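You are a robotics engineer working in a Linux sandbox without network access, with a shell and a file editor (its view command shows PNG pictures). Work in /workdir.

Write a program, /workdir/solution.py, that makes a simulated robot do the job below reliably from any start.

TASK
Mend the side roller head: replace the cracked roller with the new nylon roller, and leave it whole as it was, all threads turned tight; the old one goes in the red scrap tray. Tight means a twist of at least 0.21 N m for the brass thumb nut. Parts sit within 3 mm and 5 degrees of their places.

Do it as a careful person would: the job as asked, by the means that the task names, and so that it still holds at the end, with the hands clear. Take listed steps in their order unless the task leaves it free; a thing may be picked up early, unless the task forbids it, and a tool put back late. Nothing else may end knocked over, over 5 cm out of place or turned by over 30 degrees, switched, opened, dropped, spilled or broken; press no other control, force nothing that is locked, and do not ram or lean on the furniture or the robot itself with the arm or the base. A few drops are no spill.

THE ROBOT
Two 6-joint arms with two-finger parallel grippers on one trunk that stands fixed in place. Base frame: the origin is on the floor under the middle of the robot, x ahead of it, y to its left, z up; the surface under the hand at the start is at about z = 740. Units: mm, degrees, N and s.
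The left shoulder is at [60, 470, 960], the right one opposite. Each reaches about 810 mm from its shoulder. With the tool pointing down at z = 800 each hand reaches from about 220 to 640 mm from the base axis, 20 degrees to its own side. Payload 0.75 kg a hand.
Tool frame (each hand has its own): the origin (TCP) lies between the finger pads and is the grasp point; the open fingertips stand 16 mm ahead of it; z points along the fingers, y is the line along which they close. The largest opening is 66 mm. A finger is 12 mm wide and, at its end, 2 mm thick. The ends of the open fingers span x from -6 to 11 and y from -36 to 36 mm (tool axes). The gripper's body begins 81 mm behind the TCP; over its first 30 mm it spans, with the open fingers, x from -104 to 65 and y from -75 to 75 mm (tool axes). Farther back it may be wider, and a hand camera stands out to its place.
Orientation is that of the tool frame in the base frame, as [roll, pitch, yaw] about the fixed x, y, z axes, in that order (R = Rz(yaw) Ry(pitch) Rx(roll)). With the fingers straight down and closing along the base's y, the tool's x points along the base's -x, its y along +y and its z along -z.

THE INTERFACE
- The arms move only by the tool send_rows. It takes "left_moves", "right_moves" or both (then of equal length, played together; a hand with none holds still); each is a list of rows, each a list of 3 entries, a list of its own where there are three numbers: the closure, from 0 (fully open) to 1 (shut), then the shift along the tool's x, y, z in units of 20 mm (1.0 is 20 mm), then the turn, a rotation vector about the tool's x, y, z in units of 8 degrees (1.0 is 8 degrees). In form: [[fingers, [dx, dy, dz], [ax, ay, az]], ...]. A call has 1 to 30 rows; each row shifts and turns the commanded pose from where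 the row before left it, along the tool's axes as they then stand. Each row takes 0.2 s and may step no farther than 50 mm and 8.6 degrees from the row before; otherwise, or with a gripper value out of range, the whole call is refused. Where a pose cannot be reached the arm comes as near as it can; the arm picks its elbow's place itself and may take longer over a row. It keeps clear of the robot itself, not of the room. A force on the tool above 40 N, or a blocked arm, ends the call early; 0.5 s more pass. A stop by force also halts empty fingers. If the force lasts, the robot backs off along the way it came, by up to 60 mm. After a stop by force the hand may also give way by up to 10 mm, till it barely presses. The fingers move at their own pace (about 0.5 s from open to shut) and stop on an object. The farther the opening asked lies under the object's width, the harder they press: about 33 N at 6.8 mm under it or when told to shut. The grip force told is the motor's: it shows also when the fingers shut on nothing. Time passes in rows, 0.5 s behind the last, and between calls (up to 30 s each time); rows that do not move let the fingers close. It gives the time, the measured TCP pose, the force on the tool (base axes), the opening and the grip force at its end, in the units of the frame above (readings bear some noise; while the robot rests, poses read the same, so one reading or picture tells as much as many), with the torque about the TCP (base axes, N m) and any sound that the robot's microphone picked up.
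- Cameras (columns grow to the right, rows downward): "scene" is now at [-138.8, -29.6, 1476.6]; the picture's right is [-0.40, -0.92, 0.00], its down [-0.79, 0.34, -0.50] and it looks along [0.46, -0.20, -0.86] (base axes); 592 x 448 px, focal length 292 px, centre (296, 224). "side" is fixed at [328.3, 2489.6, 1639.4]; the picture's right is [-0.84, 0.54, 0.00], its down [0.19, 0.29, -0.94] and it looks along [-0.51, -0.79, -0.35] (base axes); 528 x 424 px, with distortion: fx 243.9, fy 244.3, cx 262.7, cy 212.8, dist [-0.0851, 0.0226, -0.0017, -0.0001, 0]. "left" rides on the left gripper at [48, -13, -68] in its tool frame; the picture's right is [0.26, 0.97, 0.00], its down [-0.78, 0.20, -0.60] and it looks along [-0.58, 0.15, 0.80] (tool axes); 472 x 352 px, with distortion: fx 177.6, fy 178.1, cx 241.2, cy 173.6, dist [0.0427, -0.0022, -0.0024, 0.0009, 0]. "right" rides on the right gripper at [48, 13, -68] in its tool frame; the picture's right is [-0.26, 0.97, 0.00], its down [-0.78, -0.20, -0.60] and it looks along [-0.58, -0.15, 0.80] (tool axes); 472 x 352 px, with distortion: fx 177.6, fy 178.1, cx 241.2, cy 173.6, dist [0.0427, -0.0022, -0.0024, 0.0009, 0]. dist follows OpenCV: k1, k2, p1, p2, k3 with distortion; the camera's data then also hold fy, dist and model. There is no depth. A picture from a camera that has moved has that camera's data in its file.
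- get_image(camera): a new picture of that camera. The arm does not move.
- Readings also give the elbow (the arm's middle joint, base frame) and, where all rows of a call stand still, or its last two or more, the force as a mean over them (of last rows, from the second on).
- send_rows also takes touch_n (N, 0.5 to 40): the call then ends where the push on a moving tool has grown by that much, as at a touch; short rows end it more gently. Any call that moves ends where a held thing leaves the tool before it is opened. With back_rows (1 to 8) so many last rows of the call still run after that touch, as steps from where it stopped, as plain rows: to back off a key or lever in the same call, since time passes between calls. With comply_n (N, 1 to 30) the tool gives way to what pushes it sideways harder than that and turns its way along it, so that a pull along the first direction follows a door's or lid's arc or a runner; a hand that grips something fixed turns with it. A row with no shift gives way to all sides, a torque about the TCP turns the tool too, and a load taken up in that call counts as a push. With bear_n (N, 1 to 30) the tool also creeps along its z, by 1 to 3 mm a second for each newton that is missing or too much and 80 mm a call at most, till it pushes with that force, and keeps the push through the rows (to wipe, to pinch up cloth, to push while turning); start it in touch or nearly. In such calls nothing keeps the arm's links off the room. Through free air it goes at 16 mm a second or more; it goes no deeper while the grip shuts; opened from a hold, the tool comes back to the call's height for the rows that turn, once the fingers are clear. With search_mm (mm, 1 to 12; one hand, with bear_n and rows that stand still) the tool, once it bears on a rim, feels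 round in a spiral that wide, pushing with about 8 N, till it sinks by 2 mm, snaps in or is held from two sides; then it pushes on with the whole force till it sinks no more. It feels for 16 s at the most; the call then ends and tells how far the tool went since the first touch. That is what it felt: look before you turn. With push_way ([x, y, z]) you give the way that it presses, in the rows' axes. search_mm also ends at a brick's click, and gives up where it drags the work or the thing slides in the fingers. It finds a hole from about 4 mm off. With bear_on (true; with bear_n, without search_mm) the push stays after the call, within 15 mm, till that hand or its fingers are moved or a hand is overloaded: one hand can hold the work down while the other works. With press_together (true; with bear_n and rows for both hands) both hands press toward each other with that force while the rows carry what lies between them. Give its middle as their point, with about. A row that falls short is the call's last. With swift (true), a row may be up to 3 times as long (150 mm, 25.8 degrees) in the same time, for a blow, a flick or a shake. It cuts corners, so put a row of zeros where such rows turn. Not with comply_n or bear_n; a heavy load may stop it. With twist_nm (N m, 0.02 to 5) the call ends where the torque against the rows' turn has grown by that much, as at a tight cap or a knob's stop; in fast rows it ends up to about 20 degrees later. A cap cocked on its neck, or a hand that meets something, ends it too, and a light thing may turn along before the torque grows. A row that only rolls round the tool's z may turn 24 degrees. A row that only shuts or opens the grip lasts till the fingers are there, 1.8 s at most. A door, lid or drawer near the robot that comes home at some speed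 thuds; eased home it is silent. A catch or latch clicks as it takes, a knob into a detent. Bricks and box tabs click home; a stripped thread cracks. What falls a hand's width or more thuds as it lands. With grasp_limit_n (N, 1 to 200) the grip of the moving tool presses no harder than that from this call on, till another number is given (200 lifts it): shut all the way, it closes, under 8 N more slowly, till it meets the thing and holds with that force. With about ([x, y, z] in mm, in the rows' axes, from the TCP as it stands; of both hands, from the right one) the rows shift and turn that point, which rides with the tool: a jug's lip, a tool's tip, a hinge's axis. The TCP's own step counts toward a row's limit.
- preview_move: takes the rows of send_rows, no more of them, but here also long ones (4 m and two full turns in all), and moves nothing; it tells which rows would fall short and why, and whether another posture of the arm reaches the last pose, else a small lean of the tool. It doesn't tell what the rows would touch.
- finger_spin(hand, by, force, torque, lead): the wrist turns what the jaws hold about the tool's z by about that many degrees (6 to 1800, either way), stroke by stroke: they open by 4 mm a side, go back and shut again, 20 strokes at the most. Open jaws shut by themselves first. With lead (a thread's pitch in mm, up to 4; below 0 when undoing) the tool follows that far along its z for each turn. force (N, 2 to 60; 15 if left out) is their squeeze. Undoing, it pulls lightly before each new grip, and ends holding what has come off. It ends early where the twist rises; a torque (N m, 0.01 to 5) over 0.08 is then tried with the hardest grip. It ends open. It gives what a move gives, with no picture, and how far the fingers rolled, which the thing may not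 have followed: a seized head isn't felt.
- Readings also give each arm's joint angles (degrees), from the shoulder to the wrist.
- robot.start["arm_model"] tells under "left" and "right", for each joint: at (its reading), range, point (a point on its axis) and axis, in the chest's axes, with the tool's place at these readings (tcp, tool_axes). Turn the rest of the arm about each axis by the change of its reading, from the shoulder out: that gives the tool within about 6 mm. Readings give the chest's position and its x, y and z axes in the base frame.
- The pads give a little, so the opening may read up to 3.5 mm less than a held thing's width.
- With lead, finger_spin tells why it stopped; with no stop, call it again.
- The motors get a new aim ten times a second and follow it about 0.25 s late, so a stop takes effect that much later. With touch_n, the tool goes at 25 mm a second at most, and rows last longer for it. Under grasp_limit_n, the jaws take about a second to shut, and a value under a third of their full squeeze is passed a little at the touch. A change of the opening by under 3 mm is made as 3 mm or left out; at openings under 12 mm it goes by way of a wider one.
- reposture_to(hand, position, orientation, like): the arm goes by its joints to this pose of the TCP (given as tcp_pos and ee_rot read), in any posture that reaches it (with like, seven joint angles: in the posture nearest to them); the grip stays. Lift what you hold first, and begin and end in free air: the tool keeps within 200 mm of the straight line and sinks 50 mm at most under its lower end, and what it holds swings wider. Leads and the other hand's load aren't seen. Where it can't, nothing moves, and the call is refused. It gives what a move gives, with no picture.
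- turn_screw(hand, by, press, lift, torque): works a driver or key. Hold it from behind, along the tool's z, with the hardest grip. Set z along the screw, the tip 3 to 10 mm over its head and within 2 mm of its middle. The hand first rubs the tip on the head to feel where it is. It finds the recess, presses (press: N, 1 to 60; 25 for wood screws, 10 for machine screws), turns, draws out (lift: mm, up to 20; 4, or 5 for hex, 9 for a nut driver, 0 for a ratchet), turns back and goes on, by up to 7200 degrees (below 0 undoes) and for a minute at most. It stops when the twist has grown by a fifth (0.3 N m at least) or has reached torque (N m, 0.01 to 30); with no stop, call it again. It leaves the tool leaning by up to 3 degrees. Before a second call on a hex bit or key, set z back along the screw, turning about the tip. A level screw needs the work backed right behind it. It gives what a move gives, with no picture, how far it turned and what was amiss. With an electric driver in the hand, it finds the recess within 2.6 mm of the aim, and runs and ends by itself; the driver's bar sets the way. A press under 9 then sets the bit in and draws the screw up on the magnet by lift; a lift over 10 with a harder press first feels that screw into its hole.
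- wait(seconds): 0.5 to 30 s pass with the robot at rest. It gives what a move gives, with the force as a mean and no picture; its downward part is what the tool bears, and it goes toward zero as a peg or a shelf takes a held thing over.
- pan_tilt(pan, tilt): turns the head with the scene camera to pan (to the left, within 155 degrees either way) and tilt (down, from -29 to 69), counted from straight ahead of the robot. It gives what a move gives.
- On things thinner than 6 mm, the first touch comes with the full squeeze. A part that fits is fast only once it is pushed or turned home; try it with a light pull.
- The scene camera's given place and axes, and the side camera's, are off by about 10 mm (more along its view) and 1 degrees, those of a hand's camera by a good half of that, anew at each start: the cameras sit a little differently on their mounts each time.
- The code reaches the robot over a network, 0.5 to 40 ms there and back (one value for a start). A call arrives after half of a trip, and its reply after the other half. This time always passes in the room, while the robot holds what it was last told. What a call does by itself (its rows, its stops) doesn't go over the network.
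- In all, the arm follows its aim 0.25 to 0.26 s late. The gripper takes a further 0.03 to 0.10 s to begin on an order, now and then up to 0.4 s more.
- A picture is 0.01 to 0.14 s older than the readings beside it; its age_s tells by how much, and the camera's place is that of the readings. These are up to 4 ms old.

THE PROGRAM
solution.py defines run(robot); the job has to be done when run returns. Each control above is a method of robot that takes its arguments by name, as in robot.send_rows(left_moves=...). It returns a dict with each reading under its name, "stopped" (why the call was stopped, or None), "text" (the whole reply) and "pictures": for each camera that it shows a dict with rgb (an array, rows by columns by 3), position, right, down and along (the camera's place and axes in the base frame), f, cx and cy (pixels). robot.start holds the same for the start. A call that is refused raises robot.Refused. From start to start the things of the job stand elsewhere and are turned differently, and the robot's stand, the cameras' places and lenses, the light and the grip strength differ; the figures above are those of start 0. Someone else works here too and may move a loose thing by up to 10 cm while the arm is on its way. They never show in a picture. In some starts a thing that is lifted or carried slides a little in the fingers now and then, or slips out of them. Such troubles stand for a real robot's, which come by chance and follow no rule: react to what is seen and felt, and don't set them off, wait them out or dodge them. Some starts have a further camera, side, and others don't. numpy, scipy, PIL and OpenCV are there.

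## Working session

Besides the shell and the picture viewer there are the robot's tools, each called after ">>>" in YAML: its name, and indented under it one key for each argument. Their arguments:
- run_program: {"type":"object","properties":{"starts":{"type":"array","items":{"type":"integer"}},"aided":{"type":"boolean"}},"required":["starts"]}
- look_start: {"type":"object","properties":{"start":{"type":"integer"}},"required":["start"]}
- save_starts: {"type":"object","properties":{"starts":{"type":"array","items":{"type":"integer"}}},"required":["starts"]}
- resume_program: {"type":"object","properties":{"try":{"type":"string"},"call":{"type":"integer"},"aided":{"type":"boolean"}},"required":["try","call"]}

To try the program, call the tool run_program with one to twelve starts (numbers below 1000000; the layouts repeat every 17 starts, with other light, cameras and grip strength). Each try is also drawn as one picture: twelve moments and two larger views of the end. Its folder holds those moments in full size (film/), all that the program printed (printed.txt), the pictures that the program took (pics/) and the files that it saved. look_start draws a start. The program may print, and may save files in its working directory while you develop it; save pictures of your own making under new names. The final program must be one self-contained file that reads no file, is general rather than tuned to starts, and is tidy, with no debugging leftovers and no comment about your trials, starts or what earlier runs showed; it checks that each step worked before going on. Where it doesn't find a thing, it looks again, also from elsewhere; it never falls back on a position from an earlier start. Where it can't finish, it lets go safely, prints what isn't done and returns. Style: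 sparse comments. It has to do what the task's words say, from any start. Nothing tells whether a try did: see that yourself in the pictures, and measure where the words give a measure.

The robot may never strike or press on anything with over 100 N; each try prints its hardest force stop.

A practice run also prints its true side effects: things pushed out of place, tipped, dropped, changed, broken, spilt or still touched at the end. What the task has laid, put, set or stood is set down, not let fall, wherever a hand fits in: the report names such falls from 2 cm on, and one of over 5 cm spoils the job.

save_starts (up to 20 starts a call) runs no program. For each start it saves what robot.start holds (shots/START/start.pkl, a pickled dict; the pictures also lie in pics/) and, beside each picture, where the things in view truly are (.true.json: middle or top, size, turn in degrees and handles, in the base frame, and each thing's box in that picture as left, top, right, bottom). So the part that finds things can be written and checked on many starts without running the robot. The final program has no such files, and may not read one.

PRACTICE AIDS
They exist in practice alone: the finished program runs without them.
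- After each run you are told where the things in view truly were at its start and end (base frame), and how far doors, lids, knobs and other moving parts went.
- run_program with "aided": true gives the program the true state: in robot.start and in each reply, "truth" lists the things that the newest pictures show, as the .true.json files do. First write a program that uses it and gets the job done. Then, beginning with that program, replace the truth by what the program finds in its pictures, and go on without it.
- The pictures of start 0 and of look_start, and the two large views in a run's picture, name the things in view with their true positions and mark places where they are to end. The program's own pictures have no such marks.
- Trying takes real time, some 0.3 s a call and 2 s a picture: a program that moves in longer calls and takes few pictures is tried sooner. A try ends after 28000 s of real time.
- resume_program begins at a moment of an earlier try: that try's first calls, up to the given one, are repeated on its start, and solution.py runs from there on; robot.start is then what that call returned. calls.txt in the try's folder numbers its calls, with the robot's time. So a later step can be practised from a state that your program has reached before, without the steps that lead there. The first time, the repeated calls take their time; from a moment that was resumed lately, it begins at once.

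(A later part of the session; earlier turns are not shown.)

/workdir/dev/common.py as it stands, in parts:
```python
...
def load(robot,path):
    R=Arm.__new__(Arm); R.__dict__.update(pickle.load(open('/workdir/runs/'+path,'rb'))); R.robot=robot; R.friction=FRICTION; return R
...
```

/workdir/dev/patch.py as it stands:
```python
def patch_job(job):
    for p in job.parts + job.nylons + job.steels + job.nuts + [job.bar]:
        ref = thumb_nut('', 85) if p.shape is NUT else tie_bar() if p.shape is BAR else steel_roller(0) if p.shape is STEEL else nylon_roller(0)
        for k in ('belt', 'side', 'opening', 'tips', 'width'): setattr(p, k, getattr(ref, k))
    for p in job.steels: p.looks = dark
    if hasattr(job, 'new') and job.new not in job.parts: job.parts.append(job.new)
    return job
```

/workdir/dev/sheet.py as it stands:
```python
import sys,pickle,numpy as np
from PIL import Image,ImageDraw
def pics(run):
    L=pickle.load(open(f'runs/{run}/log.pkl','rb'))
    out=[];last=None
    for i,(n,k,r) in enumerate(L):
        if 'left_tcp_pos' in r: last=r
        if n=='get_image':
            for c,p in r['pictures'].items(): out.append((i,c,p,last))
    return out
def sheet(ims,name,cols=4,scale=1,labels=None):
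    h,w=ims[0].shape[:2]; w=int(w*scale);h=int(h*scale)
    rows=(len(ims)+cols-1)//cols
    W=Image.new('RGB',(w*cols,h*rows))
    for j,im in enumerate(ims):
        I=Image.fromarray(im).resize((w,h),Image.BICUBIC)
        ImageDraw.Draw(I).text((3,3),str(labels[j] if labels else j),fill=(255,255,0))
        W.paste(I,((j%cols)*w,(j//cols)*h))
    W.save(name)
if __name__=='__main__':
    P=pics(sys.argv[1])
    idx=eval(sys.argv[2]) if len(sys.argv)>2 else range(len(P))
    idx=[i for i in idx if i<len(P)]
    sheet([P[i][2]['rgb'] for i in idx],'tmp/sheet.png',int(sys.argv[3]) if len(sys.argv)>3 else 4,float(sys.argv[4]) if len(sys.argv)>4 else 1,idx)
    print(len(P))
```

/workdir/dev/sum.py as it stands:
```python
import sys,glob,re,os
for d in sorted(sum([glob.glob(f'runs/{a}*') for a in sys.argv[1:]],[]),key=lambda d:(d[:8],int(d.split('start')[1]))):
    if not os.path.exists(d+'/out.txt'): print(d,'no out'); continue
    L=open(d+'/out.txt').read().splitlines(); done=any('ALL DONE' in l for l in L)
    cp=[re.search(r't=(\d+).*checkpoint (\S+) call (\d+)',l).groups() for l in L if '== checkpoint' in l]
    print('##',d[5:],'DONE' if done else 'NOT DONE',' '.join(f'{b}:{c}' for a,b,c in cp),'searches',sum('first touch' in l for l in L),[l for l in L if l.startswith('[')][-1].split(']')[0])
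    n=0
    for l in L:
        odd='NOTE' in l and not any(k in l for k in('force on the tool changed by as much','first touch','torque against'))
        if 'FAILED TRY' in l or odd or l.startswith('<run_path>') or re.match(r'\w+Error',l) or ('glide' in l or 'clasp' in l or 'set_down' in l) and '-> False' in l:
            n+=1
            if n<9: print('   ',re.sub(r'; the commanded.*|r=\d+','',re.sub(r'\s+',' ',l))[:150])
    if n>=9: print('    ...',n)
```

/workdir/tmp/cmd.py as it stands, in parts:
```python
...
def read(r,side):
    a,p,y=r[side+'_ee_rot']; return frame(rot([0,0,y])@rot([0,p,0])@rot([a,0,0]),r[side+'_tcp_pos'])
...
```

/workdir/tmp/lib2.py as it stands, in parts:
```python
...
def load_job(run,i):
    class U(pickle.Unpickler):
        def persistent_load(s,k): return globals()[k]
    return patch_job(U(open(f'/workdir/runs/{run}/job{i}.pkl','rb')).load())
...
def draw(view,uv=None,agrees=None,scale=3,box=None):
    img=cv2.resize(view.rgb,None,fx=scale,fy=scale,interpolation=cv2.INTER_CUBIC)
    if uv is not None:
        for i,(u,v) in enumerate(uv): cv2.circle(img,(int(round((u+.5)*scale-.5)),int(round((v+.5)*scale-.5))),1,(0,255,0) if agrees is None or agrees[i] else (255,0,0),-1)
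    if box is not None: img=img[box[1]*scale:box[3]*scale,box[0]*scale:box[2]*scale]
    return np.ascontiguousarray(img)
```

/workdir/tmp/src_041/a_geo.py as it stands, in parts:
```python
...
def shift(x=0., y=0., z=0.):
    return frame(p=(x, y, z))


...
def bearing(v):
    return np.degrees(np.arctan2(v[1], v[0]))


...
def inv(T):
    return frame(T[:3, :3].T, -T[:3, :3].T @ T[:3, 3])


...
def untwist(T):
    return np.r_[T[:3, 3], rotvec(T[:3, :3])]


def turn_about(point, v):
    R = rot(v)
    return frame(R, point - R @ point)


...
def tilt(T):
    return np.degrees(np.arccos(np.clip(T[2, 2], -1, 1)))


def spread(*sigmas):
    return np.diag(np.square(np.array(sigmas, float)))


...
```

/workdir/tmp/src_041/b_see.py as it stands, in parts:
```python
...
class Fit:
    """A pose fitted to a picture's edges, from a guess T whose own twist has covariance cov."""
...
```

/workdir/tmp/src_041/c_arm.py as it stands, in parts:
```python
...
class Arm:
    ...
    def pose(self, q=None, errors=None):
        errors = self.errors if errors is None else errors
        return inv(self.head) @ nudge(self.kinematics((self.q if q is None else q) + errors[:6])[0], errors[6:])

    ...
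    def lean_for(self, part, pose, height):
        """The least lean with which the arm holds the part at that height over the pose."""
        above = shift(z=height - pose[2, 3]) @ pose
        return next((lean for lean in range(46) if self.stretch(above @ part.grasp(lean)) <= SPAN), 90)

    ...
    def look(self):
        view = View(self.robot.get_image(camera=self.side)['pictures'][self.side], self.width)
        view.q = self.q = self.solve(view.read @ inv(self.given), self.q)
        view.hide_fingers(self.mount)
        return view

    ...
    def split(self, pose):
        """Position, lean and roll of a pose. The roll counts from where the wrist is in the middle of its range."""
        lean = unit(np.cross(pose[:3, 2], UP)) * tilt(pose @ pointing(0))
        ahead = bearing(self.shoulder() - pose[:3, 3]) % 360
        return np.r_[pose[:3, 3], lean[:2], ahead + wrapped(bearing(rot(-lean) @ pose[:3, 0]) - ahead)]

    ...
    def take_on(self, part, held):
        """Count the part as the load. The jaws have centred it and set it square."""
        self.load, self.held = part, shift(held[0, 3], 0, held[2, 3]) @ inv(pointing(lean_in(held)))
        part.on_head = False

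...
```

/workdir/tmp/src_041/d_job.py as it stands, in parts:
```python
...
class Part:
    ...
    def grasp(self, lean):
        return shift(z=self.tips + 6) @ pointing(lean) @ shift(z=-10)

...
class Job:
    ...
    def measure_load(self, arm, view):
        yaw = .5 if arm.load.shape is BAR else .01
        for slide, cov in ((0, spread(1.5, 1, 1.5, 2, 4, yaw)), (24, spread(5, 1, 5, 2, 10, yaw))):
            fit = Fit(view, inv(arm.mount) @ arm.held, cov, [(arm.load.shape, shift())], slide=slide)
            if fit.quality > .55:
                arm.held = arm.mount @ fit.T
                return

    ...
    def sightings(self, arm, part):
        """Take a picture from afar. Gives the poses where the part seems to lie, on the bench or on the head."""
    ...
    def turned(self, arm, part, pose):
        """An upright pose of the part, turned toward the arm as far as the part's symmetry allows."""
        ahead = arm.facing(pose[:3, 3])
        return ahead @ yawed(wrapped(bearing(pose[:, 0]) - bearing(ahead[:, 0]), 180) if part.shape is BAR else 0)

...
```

```bash
cd /workdir; python dev/sum.py 042 2>&1 | tail -20; cat > dev/ps.py <<'E'
import sys,glob,cv2,numpy as np,os
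run=sys.argv[1]; a,b=int(sys.argv[2]),int(sys.argv[3]); cols=int(sys.argv[4]); sc=float(sys.argv[5])
fs=[f for f in sorted(glob.glob(f'runs/{run}/pics/*.png')) if a<=int(os.path.basename(f)[:3])<=b]
ims=[]
for f in fs:
    im=cv2.resize(cv2.imread(f),(int(472*sc),int(352*sc)),interpolation=cv2.INTER_AREA); cv2.putText(im,os.path.basename(f)[:5],(4,16),0,.55,(0,255,255),2); ims.append(im)
while len(ims)%cols: ims.append(ims[0]*0)
cv2.imwrite('tmp/sheet.png',np.vstack([np.hstack(ims[i:i+cols]) for i in range(0,len(ims),cols)])); print(len(fs))
E
ls runs/041_start102/pics/*.png | sed 's/.*\///' | tr '\n' ' '; echo; grep -E "checkpoint" runs/042_start102/out.txt; sed -n 255,284p runs/041_start102/calls.txt | tr '\n' ';'; python dev/ps.py 041_start102 225 290 4 .7
```

```text
## 042_start102 DONE 0:0 1:22 2:29 3:70 4:108 5:128 6:149 7:173 8:199 9:243 10:267 11:330 12:391 searches 1 [396 t=715 r=639
## 042_start106 DONE 0:0 1:22 2:45 3:85 3_117:117 4:123 5:142 6:161 7:186 8:217 9:241 10:265 11:328 12:392 searches 1 [397 t=723 r=638
    [117 t=269 ] NOTE {'heard': 'thud', 'stopped in row 12 (right hand)': 'the held thing left the tool
    [117 t=269 ] FAILED TRY: a part has slipped out of the right hand
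## 042_start111 DONE 0:0 1:26 2:51 3:95 4:133 5:154 6:175 7:197 8:224 9:250 10:273 11:339 12:403 searches 1 [408 t=727 r=642
000_left.png 000_right.png 000_scene.png 000_side.png 003_left.png 006_left.png 011_right.png 013_right.png 015_right.png 018_right.png 020_right.png 024_left.png 027_left.png 029_left.png 032_left.png 036_right.png 042_left.png 044_left.png 082_left.png 084_left.png 094_right.png 096_right.png 127_right.png 129_right.png 137_right.png 139_right.png 148_right.png 151_right.png 158_right.png 160_right.png 171_right.png 173_right.png 180_right.png 183_right.png 185_right.png 195_right.png 197_right.png 204_right.png 206_right.png 209_right.png 215_right.png 217_right.png 219_right.png 237_right.png 239_right.png 242_right.png 247_right.png 255_right.png 257_right.png 259_right.png 261_right.png 264_right.png 266_right.png 269_right.png 271_right.png 273_right.png 276_right.png 278_right.png 281_right.png 283_right.png 287_left.png 289_left.png 293_right.png 295_right.png 297_right.png 303_right.png 309_right.png 315_right.png 322_right.png 
[0 t=0 r=0] ===== checkpoint 0 call 0
[22 t=28 r=21] ===== checkpoint 1 call 22
[29 t=68 r=83] ===== checkpoint 2 call 29
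[70 t=158 r=153] ===== checkpoint 3 call 70
[108 t=243 r=224] ===== checkpoint 4 call 108
[128 t=268 r=247] ===== checkpoint 5 call 128
[149 t=296 r=275] ===== checkpoint 6 call 149
[173 t=331 r=309] ===== checkpoint 7 call 173
[199 t=368 r=345] ===== checkpoint 8 call 199
[243 t=446 r=430] ===== checkpoint 9 call 243
[267 t=479 r=459] ===== checkpoint 10 call 267
[330 t=593 r=548] ===== checkpoint 11 call 330
[391 t=707 r=636] ===== checkpoint 12 call 391
255 628.5 s get_image;256 630.6 s send_rows;257 631.5 s send_rows;258 632.5 s send_rows;259 633.4 s send_rows;260 635.0 s send_rows;261 635.0 s get_image;262 637.4 s send_rows;263 638.3 s send_rows;264 639.0 s send_rows;265 639.9 s send_rows;266 641.2 s send_rows;267 641.2 s get_image;268 643.4 s send_rows;269 644.4 s send_rows;270 645.1 s send_rows;271 646.0 s send_rows;272 647.2 s send_rows;273 647.3 s get_image;274 649.4 s send_rows;275 650.3 s send_rows;276 651.0 s send_rows;277 651.9 s send_rows;278 653.2 s send_rows;279 653.2 s get_image;280 655.4 s send_rows;281 656.3 s send_rows;282 657.1 s send_rows;283 658.0 s send_rows;284 662.0 s send_rows;19
```

View /workdir/tmp/sheet.png

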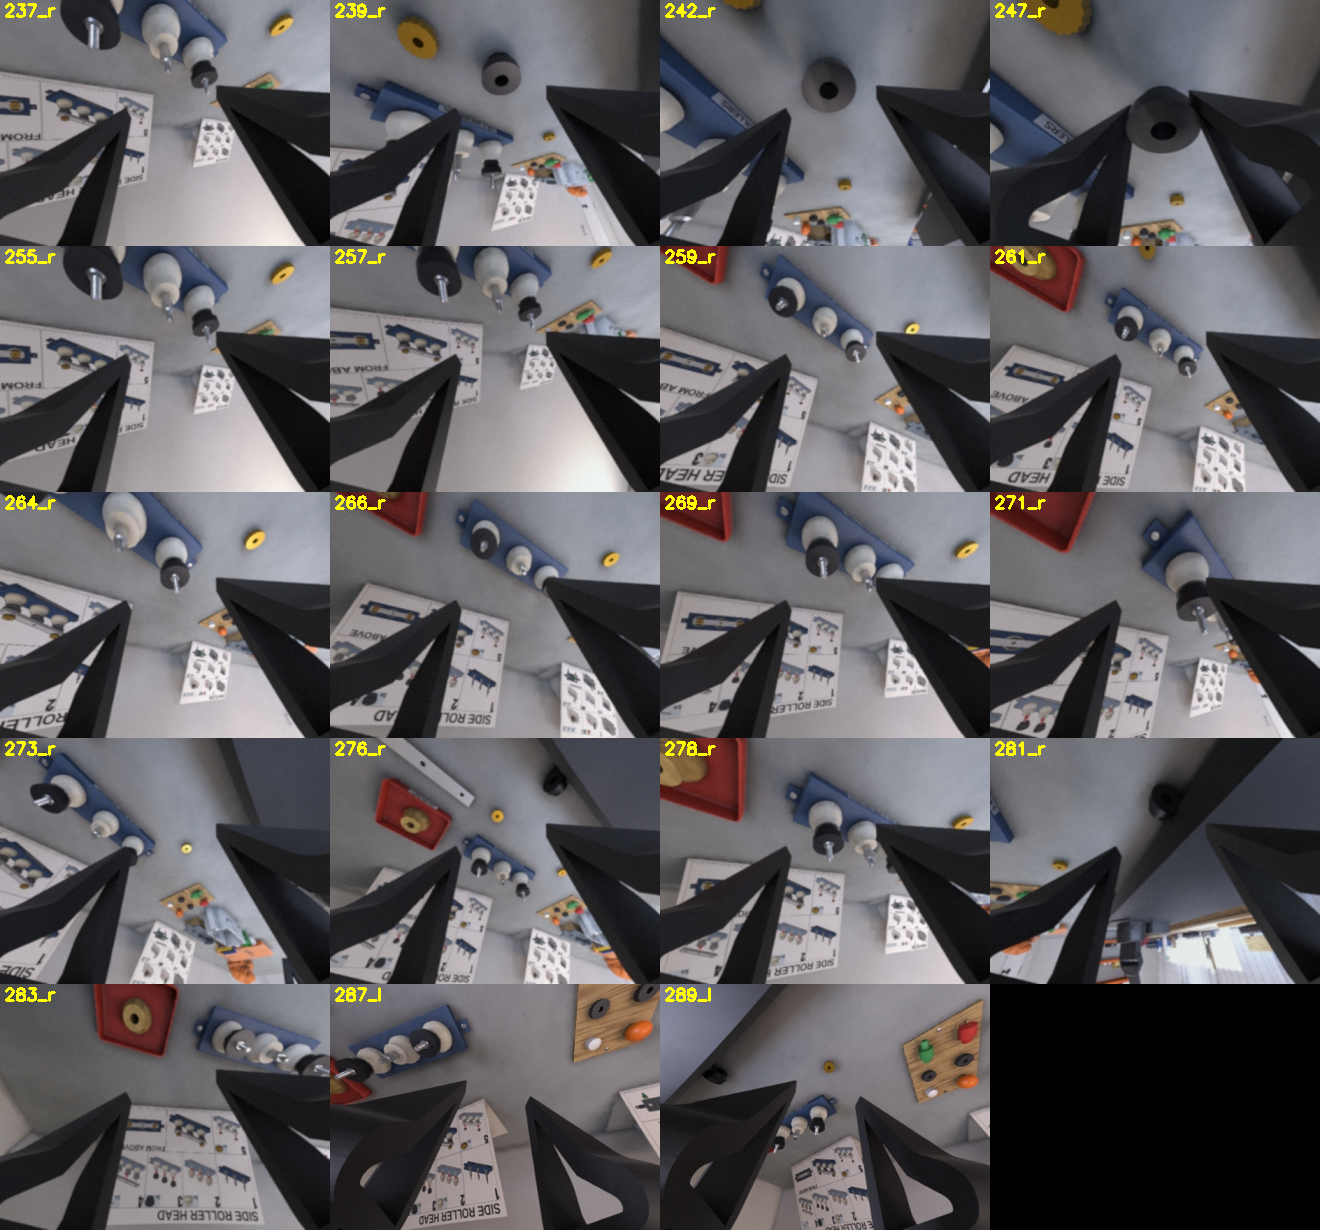

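```bash
cd /workdir; ls runs/041_start106/pics/*.png | sed 's/.*\///;s/.png//' | tr '\n' ' '; echo; ls runs/041_start111/pics/*.png | sed 's/.*\///;s/.png//' | tr '\n' ' '; python dev/ps.py 041_start106 150 300 6 .5
```

```text
000_left 000_right 000_scene 000_side 003_left 006_left 011_right 013_right 015_right 018_right 020_right 024_left 027_left 029_left 032_left 035_left 038_left 044_left 047_left 056_right 061_left 064_left 104_left 106_left 115_right 117_right 148_right 150_right 158_right 160_right 170_right 172_right 180_right 182_right 190_right 192_right 198_right 203_right 210_right 216_right 221_right 228_right 234_right 240_right 246_right 253_right 259_right 265_right 271_right 277_right 283_right 289_right 295_right 302_right 308_right 314_right 321_right 326_right 332_right 339_right 345_right 351_right 357_right 364_right 369_right 374_right 381_right 387_right 393_right 398_right 405_right 410_right 416_right 422_right 429_right 434_right 440_right 446_right 451_right 
000_left 000_right 000_scene 000_side 003_left 006_left 011_right 013_right 015_right 018_right 020_right 022_right 025_right 029_left 031_left 034_left 038_right 042_left 046_left 052_left 055_left 064_right 069_left 072_left 109_left 111_left 121_right 123_right 152_right 155_right 162_right 164_right 172_right 179_right 181_right 184_right 186_right 188_right 190_right 192_right 194_right 197_right 199_right 201_right 203_right 206_right 208_right 210_right 212_right 214_right 216_right 220_right 222_right 224_right 226_right 228_right 231_right 233_right 235_right 237_right 239_right 241_right 244_right 246_right 248_right 250_right 252_right 254_right 257_right 260_left 262_left 265_right 269_left 276_right 278_right 280_right 282_right 285_right 287_right 289_right 291_right 293_right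 296_right 298_right 302_right 304_right 307_right 309_right 312_right 314_right 317_right 319_right 322_right 324_right 326_right 329_right 331_right 333_right 335_right 337_right 339_right 341_right 344_right 346_right 349_right 351_right 354_right 360_right 363_right 365_right 367_right 369_right 371_right 374_right 376_right 378_right 380_right 382_right 384_right 386_right 388_right 390_right 392_right 395_right 397_right 399_right 401_right 403_right 406_left 408_left 411_left 418_right 420_right 422_right 424_right 426_right 428_right 430_right 432_right 435_right 437_right 439_right 441_right 443_right 445_right 447_right 451_left 454_right 457_left 459_left 461_left 463_left 465_left 472_right 475_right 477_right 479_right 482_right 484_right 487_right 489_right 492_right 494_right 497_right 499_right 501_right 503_right 505_right 508_right 510_right 512_right 514_right 516_right 518_right 520_right 522_right 524_right 526_right 528_right 530_right 532_right 535_right 538_right 540_right 543_right 545_right 548_right 550_right 553_right 26
```

View /workdir/tmp/sheet.png

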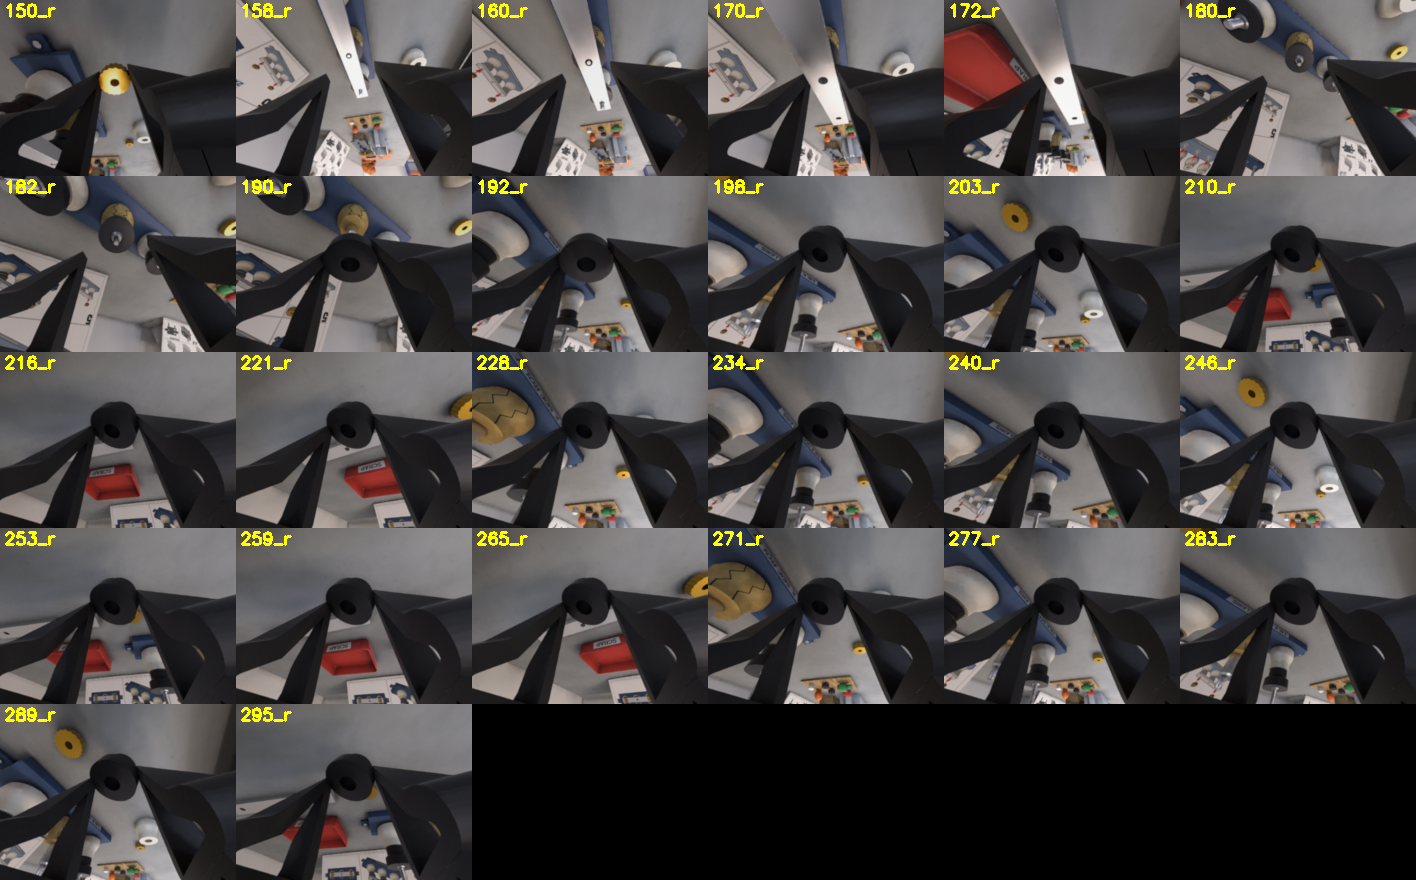

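```bash
cd /workdir; python - <<'E'
import cv2,numpy as np
ims=[]
for n in (190,192,198,203,228,451):
    im=cv2.imread(f'runs/041_start106/pics/{n}_right.png'); im=(255*(im/255.)**.55).astype(np.uint8)
    im=cv2.resize(im[70:250,140:330],None,fx=2.5,fy=2.5,interpolation=cv2.INTER_CUBIC); cv2.putText(im,str(n),(4,16),0,.55,(0,255,255),2); ims.append(im)
cv2.imwrite('tmp/sheet.png',np.vstack([np.hstack(ims[:3]),np.hstack(ims[3:])]))
E
cat runs/041_start106/pics/198_right.json; echo; sed -n 165,200p runs/041_start106/calls.txt | tr '\n' ';'; grep -n -E "checkpoint|set_down|lower" runs/042_start106/out.txt | cut -c1-200 | sed -n 1,30p
```

```text
{"position": [275.4, -57.8, 881.3], "right": [-0.7315, 0.6817, -0.0113], "down": [0.5284, 0.5774, 0.6224], "along": [0.4308, 0.4494, -0.7825], "f": 177.6, "cx": 241.2, "cy": 173.6, "fy": 178.1, "dist": [0.0427, -0.0022, -0.0024, 0.0009, 0], "model": "radial", "age_s": 0.023}
165 331.2 s send_rows;166 333.4 s send_rows;167 333.5 s get_image;168 335.0 s send_rows;169 336.1 s send_rows;170 337.3 s send_rows;171 341.3 s send_rows;172 341.3 s get_image;173 342.8 s send_rows;174 344.2 s send_rows;175 345.3 s send_rows;176 346.5 s send_rows;177 350.2 s send_rows;178 350.2 s get_image;179 351.8 s send_rows;180 352.8 s send_rows;181 353.9 s send_rows;182 355.1 s send_rows;183 358.9 s send_rows;184 358.9 s get_image;185 360.4 s send_rows;186 361.4 s send_rows;187 362.6 s send_rows;188 367.4 s send_rows;189 367.4 s get_image;190 368.9 s send_rows;191 369.9 s send_rows;192 371.0 s send_rows;193 372.1 s send_rows;194 377.7 s send_rows;195 377.7 s get_image;196 379.2 s send_rows;197 380.2 s send_rows;198 381.3 s send_rows;199 385.5 s send_rows;200 388.3 s send_rows;1:[0 t=0 r=0] ===== checkpoint 0 call 0
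11:[22 t=28 r=22] ===== checkpoint 1 call 22
27:[40 t=85 r=104]   lower L [-155.  100.    0.] 4 -> 2.71 tcp[-153.1   99.    46.3] w38.9 load[-153.3   98.7    2.7] tilt[-0.5 -0.4] F[0.0, 0.6, 1.9] tw0.01
29:[42 t=88 r=105]  set_down L [-155.  100.    0.] -> True tcp[-154.8  102.1   85.7] w66.1 F[0.2, 0.1, -1.8] tw-0.04
33:[45 t=97 r=112] ===== checkpoint 2 call 45
52:[83 t=185 r=181]  lower L [-110.  200.    0.] 4 -> 1.69 tcp[-111.5  201.    20.1] w28.7 load[-111.6  201.1    1.7] tilt[-0.  0.] F[-0.7, 0.1, 4.2] tw0.01
54:[85 t=188 r=183] set_down L [-110.  200.    0.] -> True tcp[-113.6  203.7   60.4] w48.7 F[-0.1, 0.3, -1.6] tw-0.03
55:[85 t=188 r=183] ===== checkpoint 3 call 85
73:[117 t=269 r=250]  set_down R [-125. -120.    0.] RAISED Failed a part has slipped out of the right hand
75:[117 t=269 r=250] ===== checkpoint 3_117 call 117
80:[123 t=278 r=256] ===== checkpoint 4 call 123
91:[140 t=301 r=277]  lower R [-110. -300.    0.] 4 -> -0.77 tcp[-109.5 -301.5   18.4] w27.8 load[-109.8 -300.4   -0.8] tilt[-0.2 -0. ] yaw-90.17 F[-0.9, 0.9, 3.6] tw-0.03
93:[142 t=304 r=279] set_down R [-110. -300.    0.] -> True tcp[-109.5 -301.5   61.1] w47.6 F[-0.5, -0.2, -2.9] tw-0.06
94:[142 t=304 r=279] ===== checkpoint 5 call 142
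105:[159 t=328 r=302]  lower R [-155.  -40.    0.] 4 -> -0.16 tcp[-153.8  -40.2   23.3] w44.4 load[-153.4  -37.2   -0.2] tilt[ 0.3 -0.2] F[-1.4, -0.5, -0.4] tw0.01
107:[161 t=331 r=304] set_down R [-155.  -40.    0.] -> True tcp[-155.   -42.5   61.5] w65.2 F[-0.7, 0.8, -1.4] tw-0.03
108:[161 t=331 r=304] ===== checkpoint 6 call 161
122:[182 t=362 r=332]  lower R [  15.2 -276.     4. ] 4 -> 0.42 tcp[  17.7 -275.1   45.5] w40.3 load[  15.9 -276.4    4.4] tilt[-0.2 -0.1] F[-0.9, -0.8, 1.5] tw-0.02
124:[184 t=365 r=333] set_down R [  15.2 -276.     4. ] red -> True tcp[  13.7 -276.3   85.5] w66.1 F[0.4, -0.9, -1.7] tw0.02
127:[186 t=367 r=336] ===== checkpoint 7 call 186
145:[211 t=401 r=370]  lower R [ 0.  0. 24.] -> 53.75 tcp[  0.8   0.1 122.3] w39.4 load[ 0.6  0.2 77.8] tilt[-0.  -0.2] F[-1.0, -2.2, 0.0] tw-0.02
148:[213 t=412 r=384]  lower R [ 0.  0. 24.] -> 0.86 tcp[ 0.2 -0.2 69.4] w39.4 load[-0.9 -0.8 24.9] tilt[-0.9  1.1] F[3.1, 2.2, 6.2] tw-0.02
153:[217 t=418 r=389] ===== checkpoint 8 call 217
168:[237 t=445 r=417]  lower R [ 0.  0. 64.] -> -1.25 tcp[-0.  -1.5 85.9] w43.2 load[ 1.1 -0.4 62.8] tilt[ 0.  -0.3] F[1.4, 1.8, 0.2] tw0.05
173:[241 t=450 r=422] ===== checkpoint 9 call 241
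187:[261 t=478 r=446]  lower R [ 0.  0. 93.] -> 1.56 tcp[ -0.6  -3.5 114.6] w27.8 load[-1.  -1.5 94.6] tilt[-0.2 -0.1] yaw-90.00 F[-3.1, -3.1, -3.2] tw0.01
192:[265 t=483 r=449] ===== checkpoint 10 call 265
206:[286 t=508 r=472]  lower R [  0. -85. 112.] -> -0.13 tcp[ -2.7 -88.  130.9] w29.0 load[  1.  -84.6 111.9] tilt[-0.2 -0.2] F[1.5, 1.4, -5.8] tw0.00
225:[328 t=598 r=543] ===== checkpoint 11 call 328
239:[349 t=626 r=565]  lower L [  0.  85. 112.] -> 1.43 tcp[  0.6  85.  133.4] w28.7 load[  0.5  85.1 113.4] tilt[ 0.4 -0.3] F[-0.4, 0.3, 0.0] tw-0.01
```

View /workdir/tmp/sheet.png

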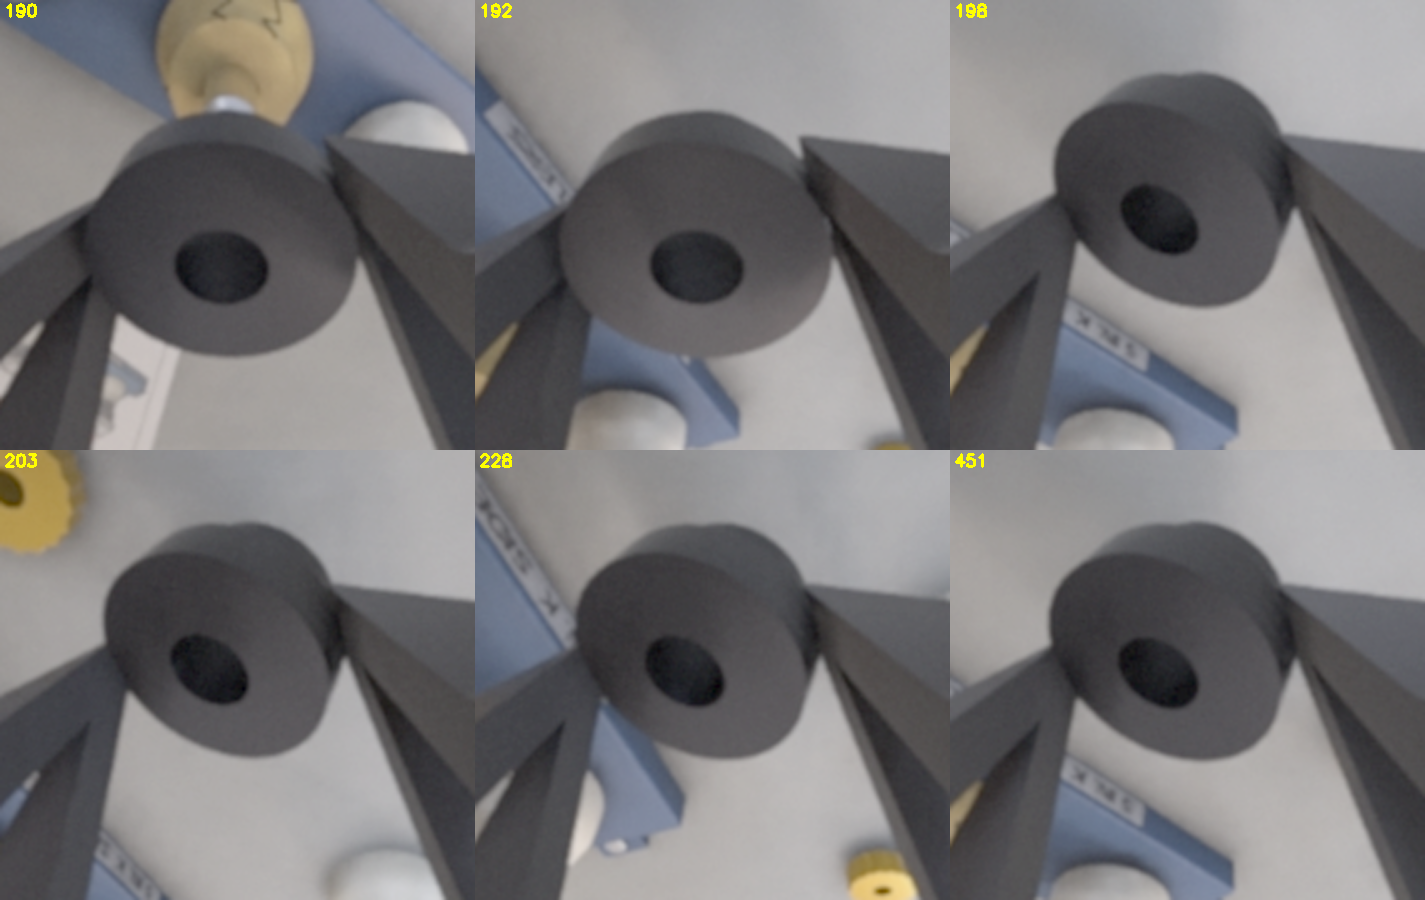

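```bash
cd /workdir; python dev/ps.py 041_start111 160 280 7 .45
```

```text
46
```

View /workdir/tmp/sheet.png

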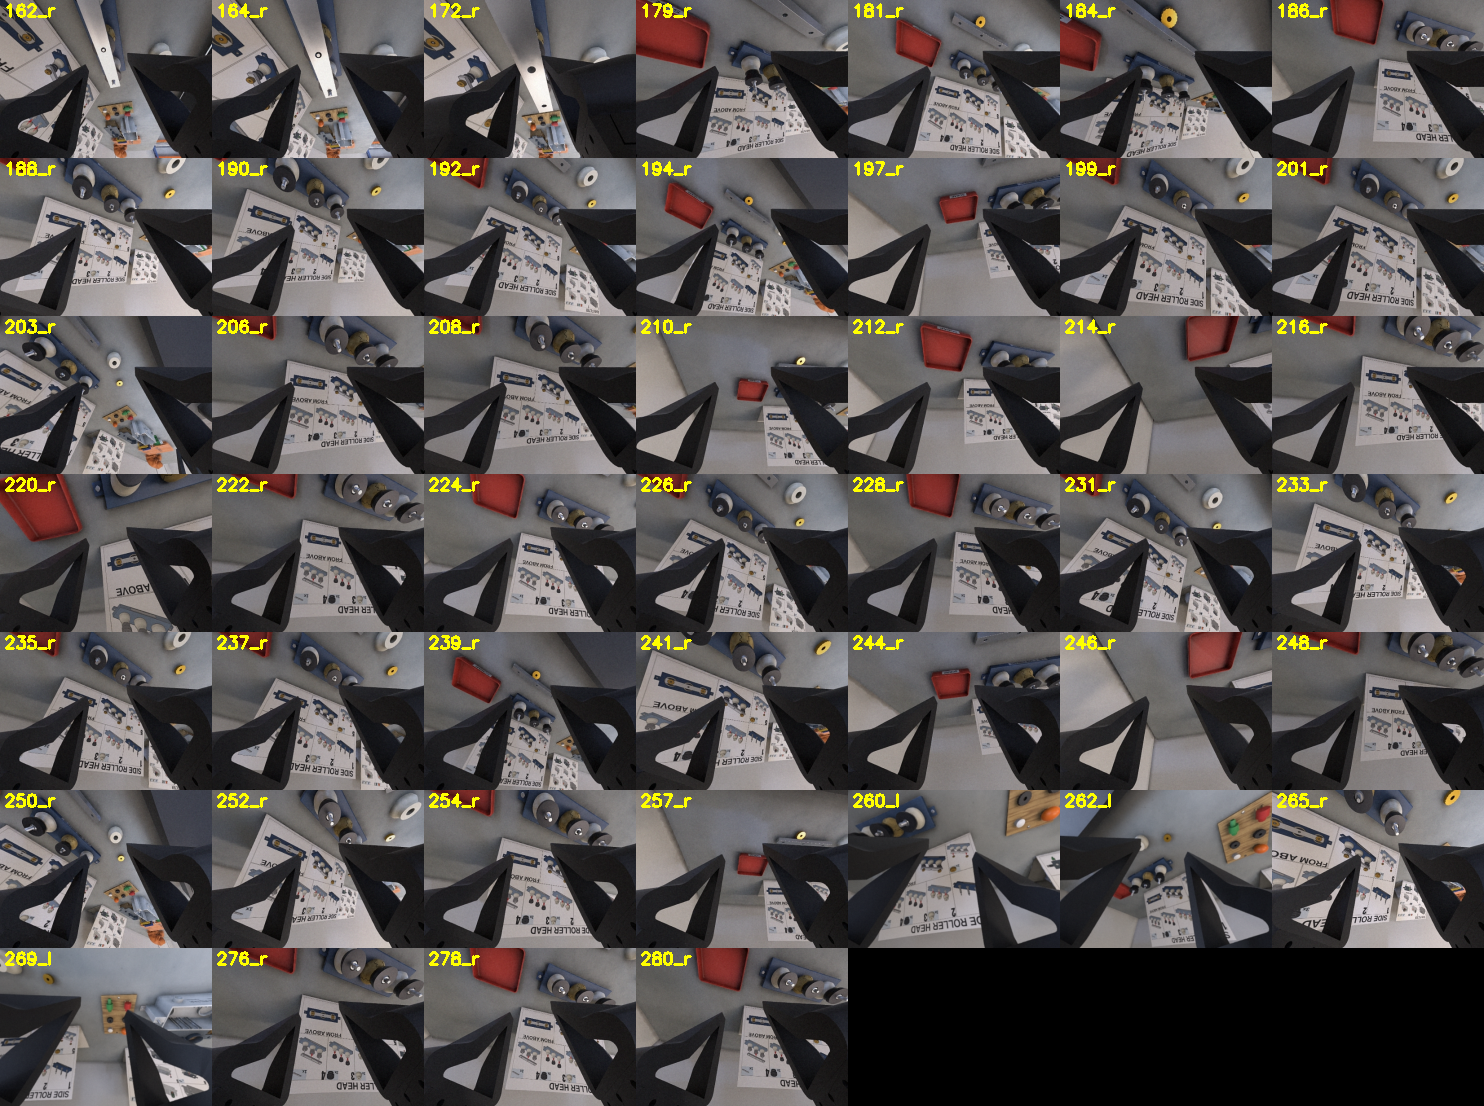

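```bash
cd /workdir; python - <<'E'
import cv2,numpy as np
ims=[]
for n in (179,181,184,194):
    im=cv2.imread(f'runs/041_start111/pics/{n}_right.png'); im=(255*(im/255.)**.7).astype(np.uint8)
    im=cv2.resize(im[0:220,100:460],None,fx=2,fy=2,interpolation=cv2.INTER_CUBIC); cv2.putText(im,str(n),(4,16),0,.55,(0,255,255),2); ims.append(im)
cv2.imwrite('tmp/sheet.png',np.vstack([np.hstack(ims[:2]),np.hstack(ims[2:])]))
E
```

```text
(no output)
```

View /workdir/tmp/sheet.png

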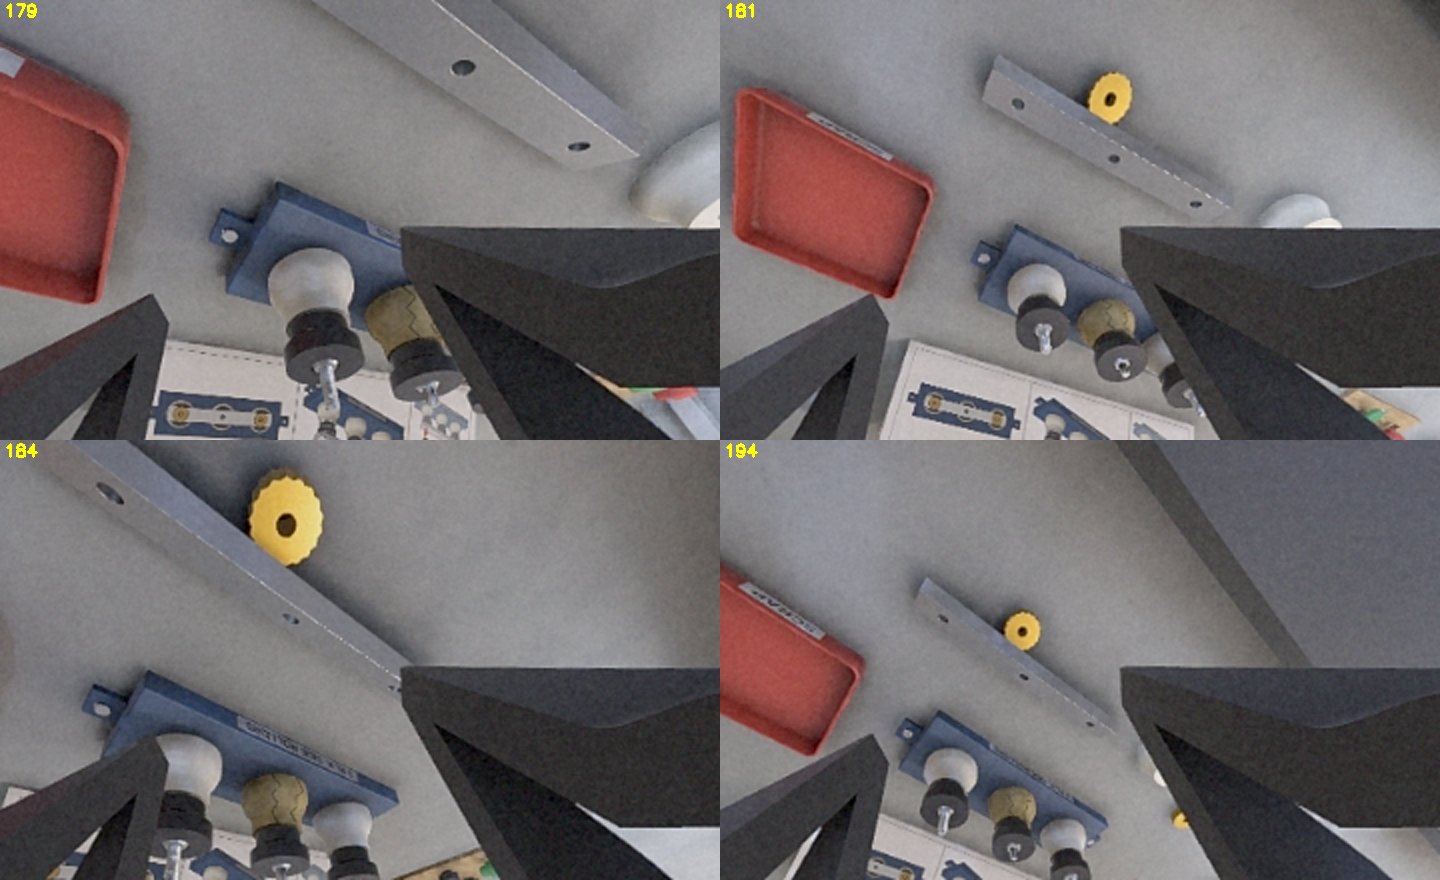

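```bash
cd /workdir; cat >> tmp/lib2.py <<'E'
import json
def pic_view(run,n,job,width=66):
    f=glob.glob(f'/workdir/runs/{run}/pics/{n:03d}_*.png')[0]; side=f.split('_')[-1][:-4]
    p=json.load(open(f[:-3]+'json')); p['rgb']=cv2.imread(f)[...,::-1].copy()
    arm=getattr(job,side); arm.width=width; arm.robot=types.SimpleNamespace(get_image=lambda camera:{'pictures':{side:p}})
    return arm
E
cat > tmp/r111.py <<'E'
exec(open('/workdir/tmp/lib2.py').read())
job=load_job('042_start111',4); job.bar.on_head=False
for p in job.parts:
    if not p.on_head: print(p.name,p.pose[:3,3])
for n in (179,181,184,194,203,239):
    arm=pic_view('041_start111',n,job,48 if n in(179,) else 66)
    t=time.time(); S=job.sightings(arm,job.bar)
    print(n,[(p[:3,3].round(),round(tilt(p)),round(bearing(p[:,0]))) for p in S[:4]],f'{time.time()-t:.1f}s')
E
python tmp/r111.py; python - <<'E'
import json,glob
for f in sorted(glob.glob('/workdir/runs/041_start111/pics/*.json'))[25:80]:
    p=json.load(open(f)); print(f[-14:-5],[round(a-b) for a,b in zip(p['position'],(450,-20,740))],end='; ')
E
```

```text
tie bar [ 0.  0. 93.]
right thumb nut [-125.61 -120.87    3.15]
left thumb nut [-109.46  200.55    1.22]
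new nylon roller [-153.26   98.4     0.67]
179 [(array([-124.,  -81.,   92.]), 52, -158), (array([-132.,  -76.,   -1.]), 0, 93), (array([-134.,  -36.,   -1.]), 0, 93)] 8.9s
181 [(array([-124.,  -89.,   15.]), 6, 92), (array([ -86., -272.,  117.]), 73, 4), (array([-123.,  -88.,    0.]), 0, 93), (array([-73., -84., 106.]), 67, 135)] 4.4s
184 [] 5.7s
194 [] 4.1s
203 [(array([ 36., -90.,  83.]), 47, 5)] 4.4s
239 [(array([-103., -270.,  105.]), 62, 2), (array([-102., -286.,   98.]), 60, 32)] 3.4s
/111_left [-152, 220, 135]; 121_right [-45, -110, 249]; 123_right [-44, -109, 230]; 152_right [-45, -110, 222]; 155_right [-128, -167, 138]; 162_right [-22, -65, 250]; 164_right [-13, -57, 212]; 172_right [-13, -57, 210]; 179_right [-143, -204, 188]; 181_right [-148, -206, 332]; 184_right [-200, -172, 186]; 186_right [-26, -226, 332]; 188_right [-109, -109, 291]; 190_right [-108, -89, 299]; 192_right [-78, -95, 364]; 194_right [-222, -194, 335]; 197_right [-218, -294, 290]; 199_right [-50, -89, 331]; 201_right [-50, -89, 333]; 203_right [-202, -9, 342]; 206_right [-54, -167, 262]; 208_right [-58, -154, 271]; 210_right [-238, -362, 333]; 212_right [-131, -298, 282]; 214_right [-47, -413, 332]; 216_right [-36, -194, 277]; 220_right [39, -125, 228]; 222_right [-9, -176, 291]; 224_right [-41, -193, 336]; 226_right [-81, -68, 345]; 228_right [-23, -225, 334]; 231_right [-99, -53, 337]; 233_right [-79, -98, 295]; 235_right [-49, -92, 341]; 237_right [-50, -89, 337]; 239_right [-223, -195, 334]; 241_right [-60, -61, 262]; 244_right [-218, -277, 282]; 246_right [-48, -416, 330]; 248_right [-38, -205, 278]; 250_right [-202, -6, 333]; 252_right [-28, -174, 267]; 254_right [-30, -147, 284]; 257_right [-239, -362, 333]; /260_left [-13, 222, 332]; /262_left [-212, 269, 332]; 265_right [-52, -16,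 266]; /269_left [-168, 409, 330]; 276_right [-10, -173, 290]; 278_right [-40, -192, 333]; 280_right [-23, -225, 337]; 282_right [-87, -70, 291]; 285_right [-74, -164, 298]; 287_right [-53, -88, 338]; 289_right [-222, -197, 335]; 
```

```bash
cd /workdir; cat > tmp/r106.py <<'E'
exec(open('/workdir/tmp/lib2.py').read())
job=load_job('042_start106',5); part=job.steel
arm=job.right; lean=arm.lean_for(part,job.turned(arm,part,part.seat),part.rim+20); arm.take_on(part,inv(part.grasp(lean)))
print(lean,untwist(arm.held))
ims=[]
for n in (190,192,198,203,228):
    pic_view('041_start106',n,job,44); v=arm.look(); h=arm.held
    for slide, cov in ((0, spread(1.5, 1, 1.5, 2, 4, .01)), (24, spread(5, 1, 5, 2, 10, .01)),(24, spread(5, 3, 8, 15, 15, .01))):
        fit = Fit(v, inv(arm.mount) @ arm.held, cov, [(part.shape, shift())], slide=slide); print(n,slide,round(fit.quality,2),fit.count,fit.x)
    res=[]
    for dz in (0,8,16):
        for roll in (-25,0,25):
            g=shift(z=dz)@turn_about(np.array([0,0,6.]),[roll,0,0])@arm.held
            fit = Fit(v, inv(arm.mount) @ g, spread(5,3,5,10,10,.01), [(part.shape, shift())], slide=16); res.append((round(fit.quality,2),dz,roll,fit))
    res.sort(key=lambda r:-r[0]); print([r[:3] for r in res]); f=res[0][3]; print('   ',untwist(inv(h)@arm.mount@f.T))
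    ims.append(draw(v,f.uv,f.agrees,2,(140,70,330,250)))
    job.measure_load(arm,v)
cv2.imwrite('tmp/sheet.png',np.hstack(ims)[...,::-1])
E
python tmp/r106.py; grep -h "observe" runs/040_start*/out.txt runs/037_start*/out.txt | grep -o "part q[0-9.]*" | sort | uniq -c | awk '{printf "%s:%s ",$3,$1}'
```

```text
5 [  1.22   0.    23.95 179.83   0.    -7.85]
190 0 0.84 115 [-2.05 -0.92  1.83 -1.66  3.97  0.  ]
190 24 0.84 115 [-2.2  -0.93  1.76 -1.72  4.2   0.  ]
190 24 0.84 115 [-2.26 -1.14  1.74 -2.24  4.35  0.  ]
[(np.float64(0.84), 0, 0), (np.float64(0.84), 8, 0), (np.float64(0.53), 0, -25), (np.float64(0.39), 8, 25), (np.float64(0.35), 0, 25), (np.float64(0.23), 16, 0), (np.float64(0.22), 8, -25), (np.float64(0.2), 16, 25), (np.float64(0.12), 16, -25)]
    [-2.26 -1.13  1.74 -2.22  4.35  0.  ]
192 0 0.81 115 [-0.29 -0.05 -0.06 -0.25  0.53  0.  ]
192 24 0.81 115 [-0.31 -0.05 -0.08 -0.25  0.57  0.  ]
192 24 0.81 115 [-0.32 -0.07 -0.08 -0.31  0.58 -0.  ]
[(np.float64(0.81), 0, 0), (np.float64(0.8), 8, 0), (np.float64(0.42), 0, 25), (np.float64(0.42), 8, 25), (np.float64(0.27), 0, -25), (np.float64(0.26), 8, -25), (np.float64(0.23), 16, 0), (np.float64(0.22), 16, 25), (np.float64(0.09), 16, -25)]
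    [-0.32 -0.07 -0.08 -0.31  0.58 -0.  ]
198 0 0.12 115 [ 0.3   0.12 -0.15 -0.5   0.39  0.  ]
198 24 0.3 106 [ 3.89 -0.68 -8.46  0.9   2.04 -0.  ]
198 24 0.28 108 [ 3.63 -1.05 -8.84  0.04  2.15 -0.  ]
[(np.float64(0.73), 0, -25), (np.float64(0.73), 8, -25), (np.float64(0.72), 16, -25), (np.float64(0.53), 16, 0), (np.float64(0.52), 8, 0), (np.float64(0.36), 0, 25), (np.float64(0.34), 8, 25), (np.float64(0.31), 16, 25), (np.float64(0.3), 0, 0)]
    [  3.26  -6.98  -9.76 -20.    -0.37   0.29]
203 0 0.06 114 [ 0.18  0.15  0.09 -0.29  1.39 -0.  ]
203 24 0.32 107 [ 4.   -0.74 -8.43  0.8   1.73 -0.  ]
203 24 0.37 110 [  2.    -2.92 -10.68  -4.4    4.32   0.02]
[(np.float64(0.74), 0, -25), (np.float64(0.73), 8, -25), (np.float64(0.73), 16, -25), (np.float64(0.5), 8, 0), (np.float64(0.38), 0, 25), (np.float64(0.32), 16, 0), (np.float64(0.3), 0, 0), (np.float64(0.29), 16, 25), (np.float64(0.25), 8, 25)]
    [  3.27  -7.01  -9.75 -20.05  -0.41   0.3 ]
228 0 0.08 114 [ 0.01  0.13 -0.1  -0.34 -1.17  0.  ]
228 24 0.3 108 [ 2.99 -0.28 -8.66 -0.01  2.89  0.  ]
228 24 0.59 123 [  2.19  -3.81  -9.95 -11.79   2.38   0.06]
[(np.float64(0.73), 0, -25), (np.float64(0.73), 8, -25), (np.float64(0.73), 16, -25), (np.float64(0.56), 8, 0), (np.float64(0.38), 0, 25), (np.float64(0.35), 16, 0), (np.float64(0.34), 0, 0), (np.float64(0.3), 16, 25), (np.float64(0.25), 8, 25)]
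    [  3.41  -6.23  -9.16 -17.98  -0.44   0.31]
q0.04:1 q0.05:1 q0.07:1 q0.15:1 q0.18:1 q0.25:1 q0.34:1 q0.48:2 q0.51:1 q0.53:3 q0.57:1 q0.59:4 q0.60:3 q0.61:3 q0.62:1 q0.63:4 q0.64:1 q0.65:4 q0.66:4 q0.67:1 q0.68:6 q0.69:6 q0.70:5 q0.71:4 q0.72:9 q0.73:3 q0.74:9 q0.75:8 q0.76:7 q0.77:14 q0.78:12 q0.79:9 q0.80:11 q0.81:11 q0.82:17 q0.83:9 q0.84:14 q0.85:28 q0.86:29 q0.87:20 q0.88:33 q0.89:38 q0.90:23 q0.91:21 q0.92:35 q0.93:30 q0.94:25 q0.95:24 q0.96:29 q0.97:35 q0.98:18 q0.99:24 q1.00:14 
```

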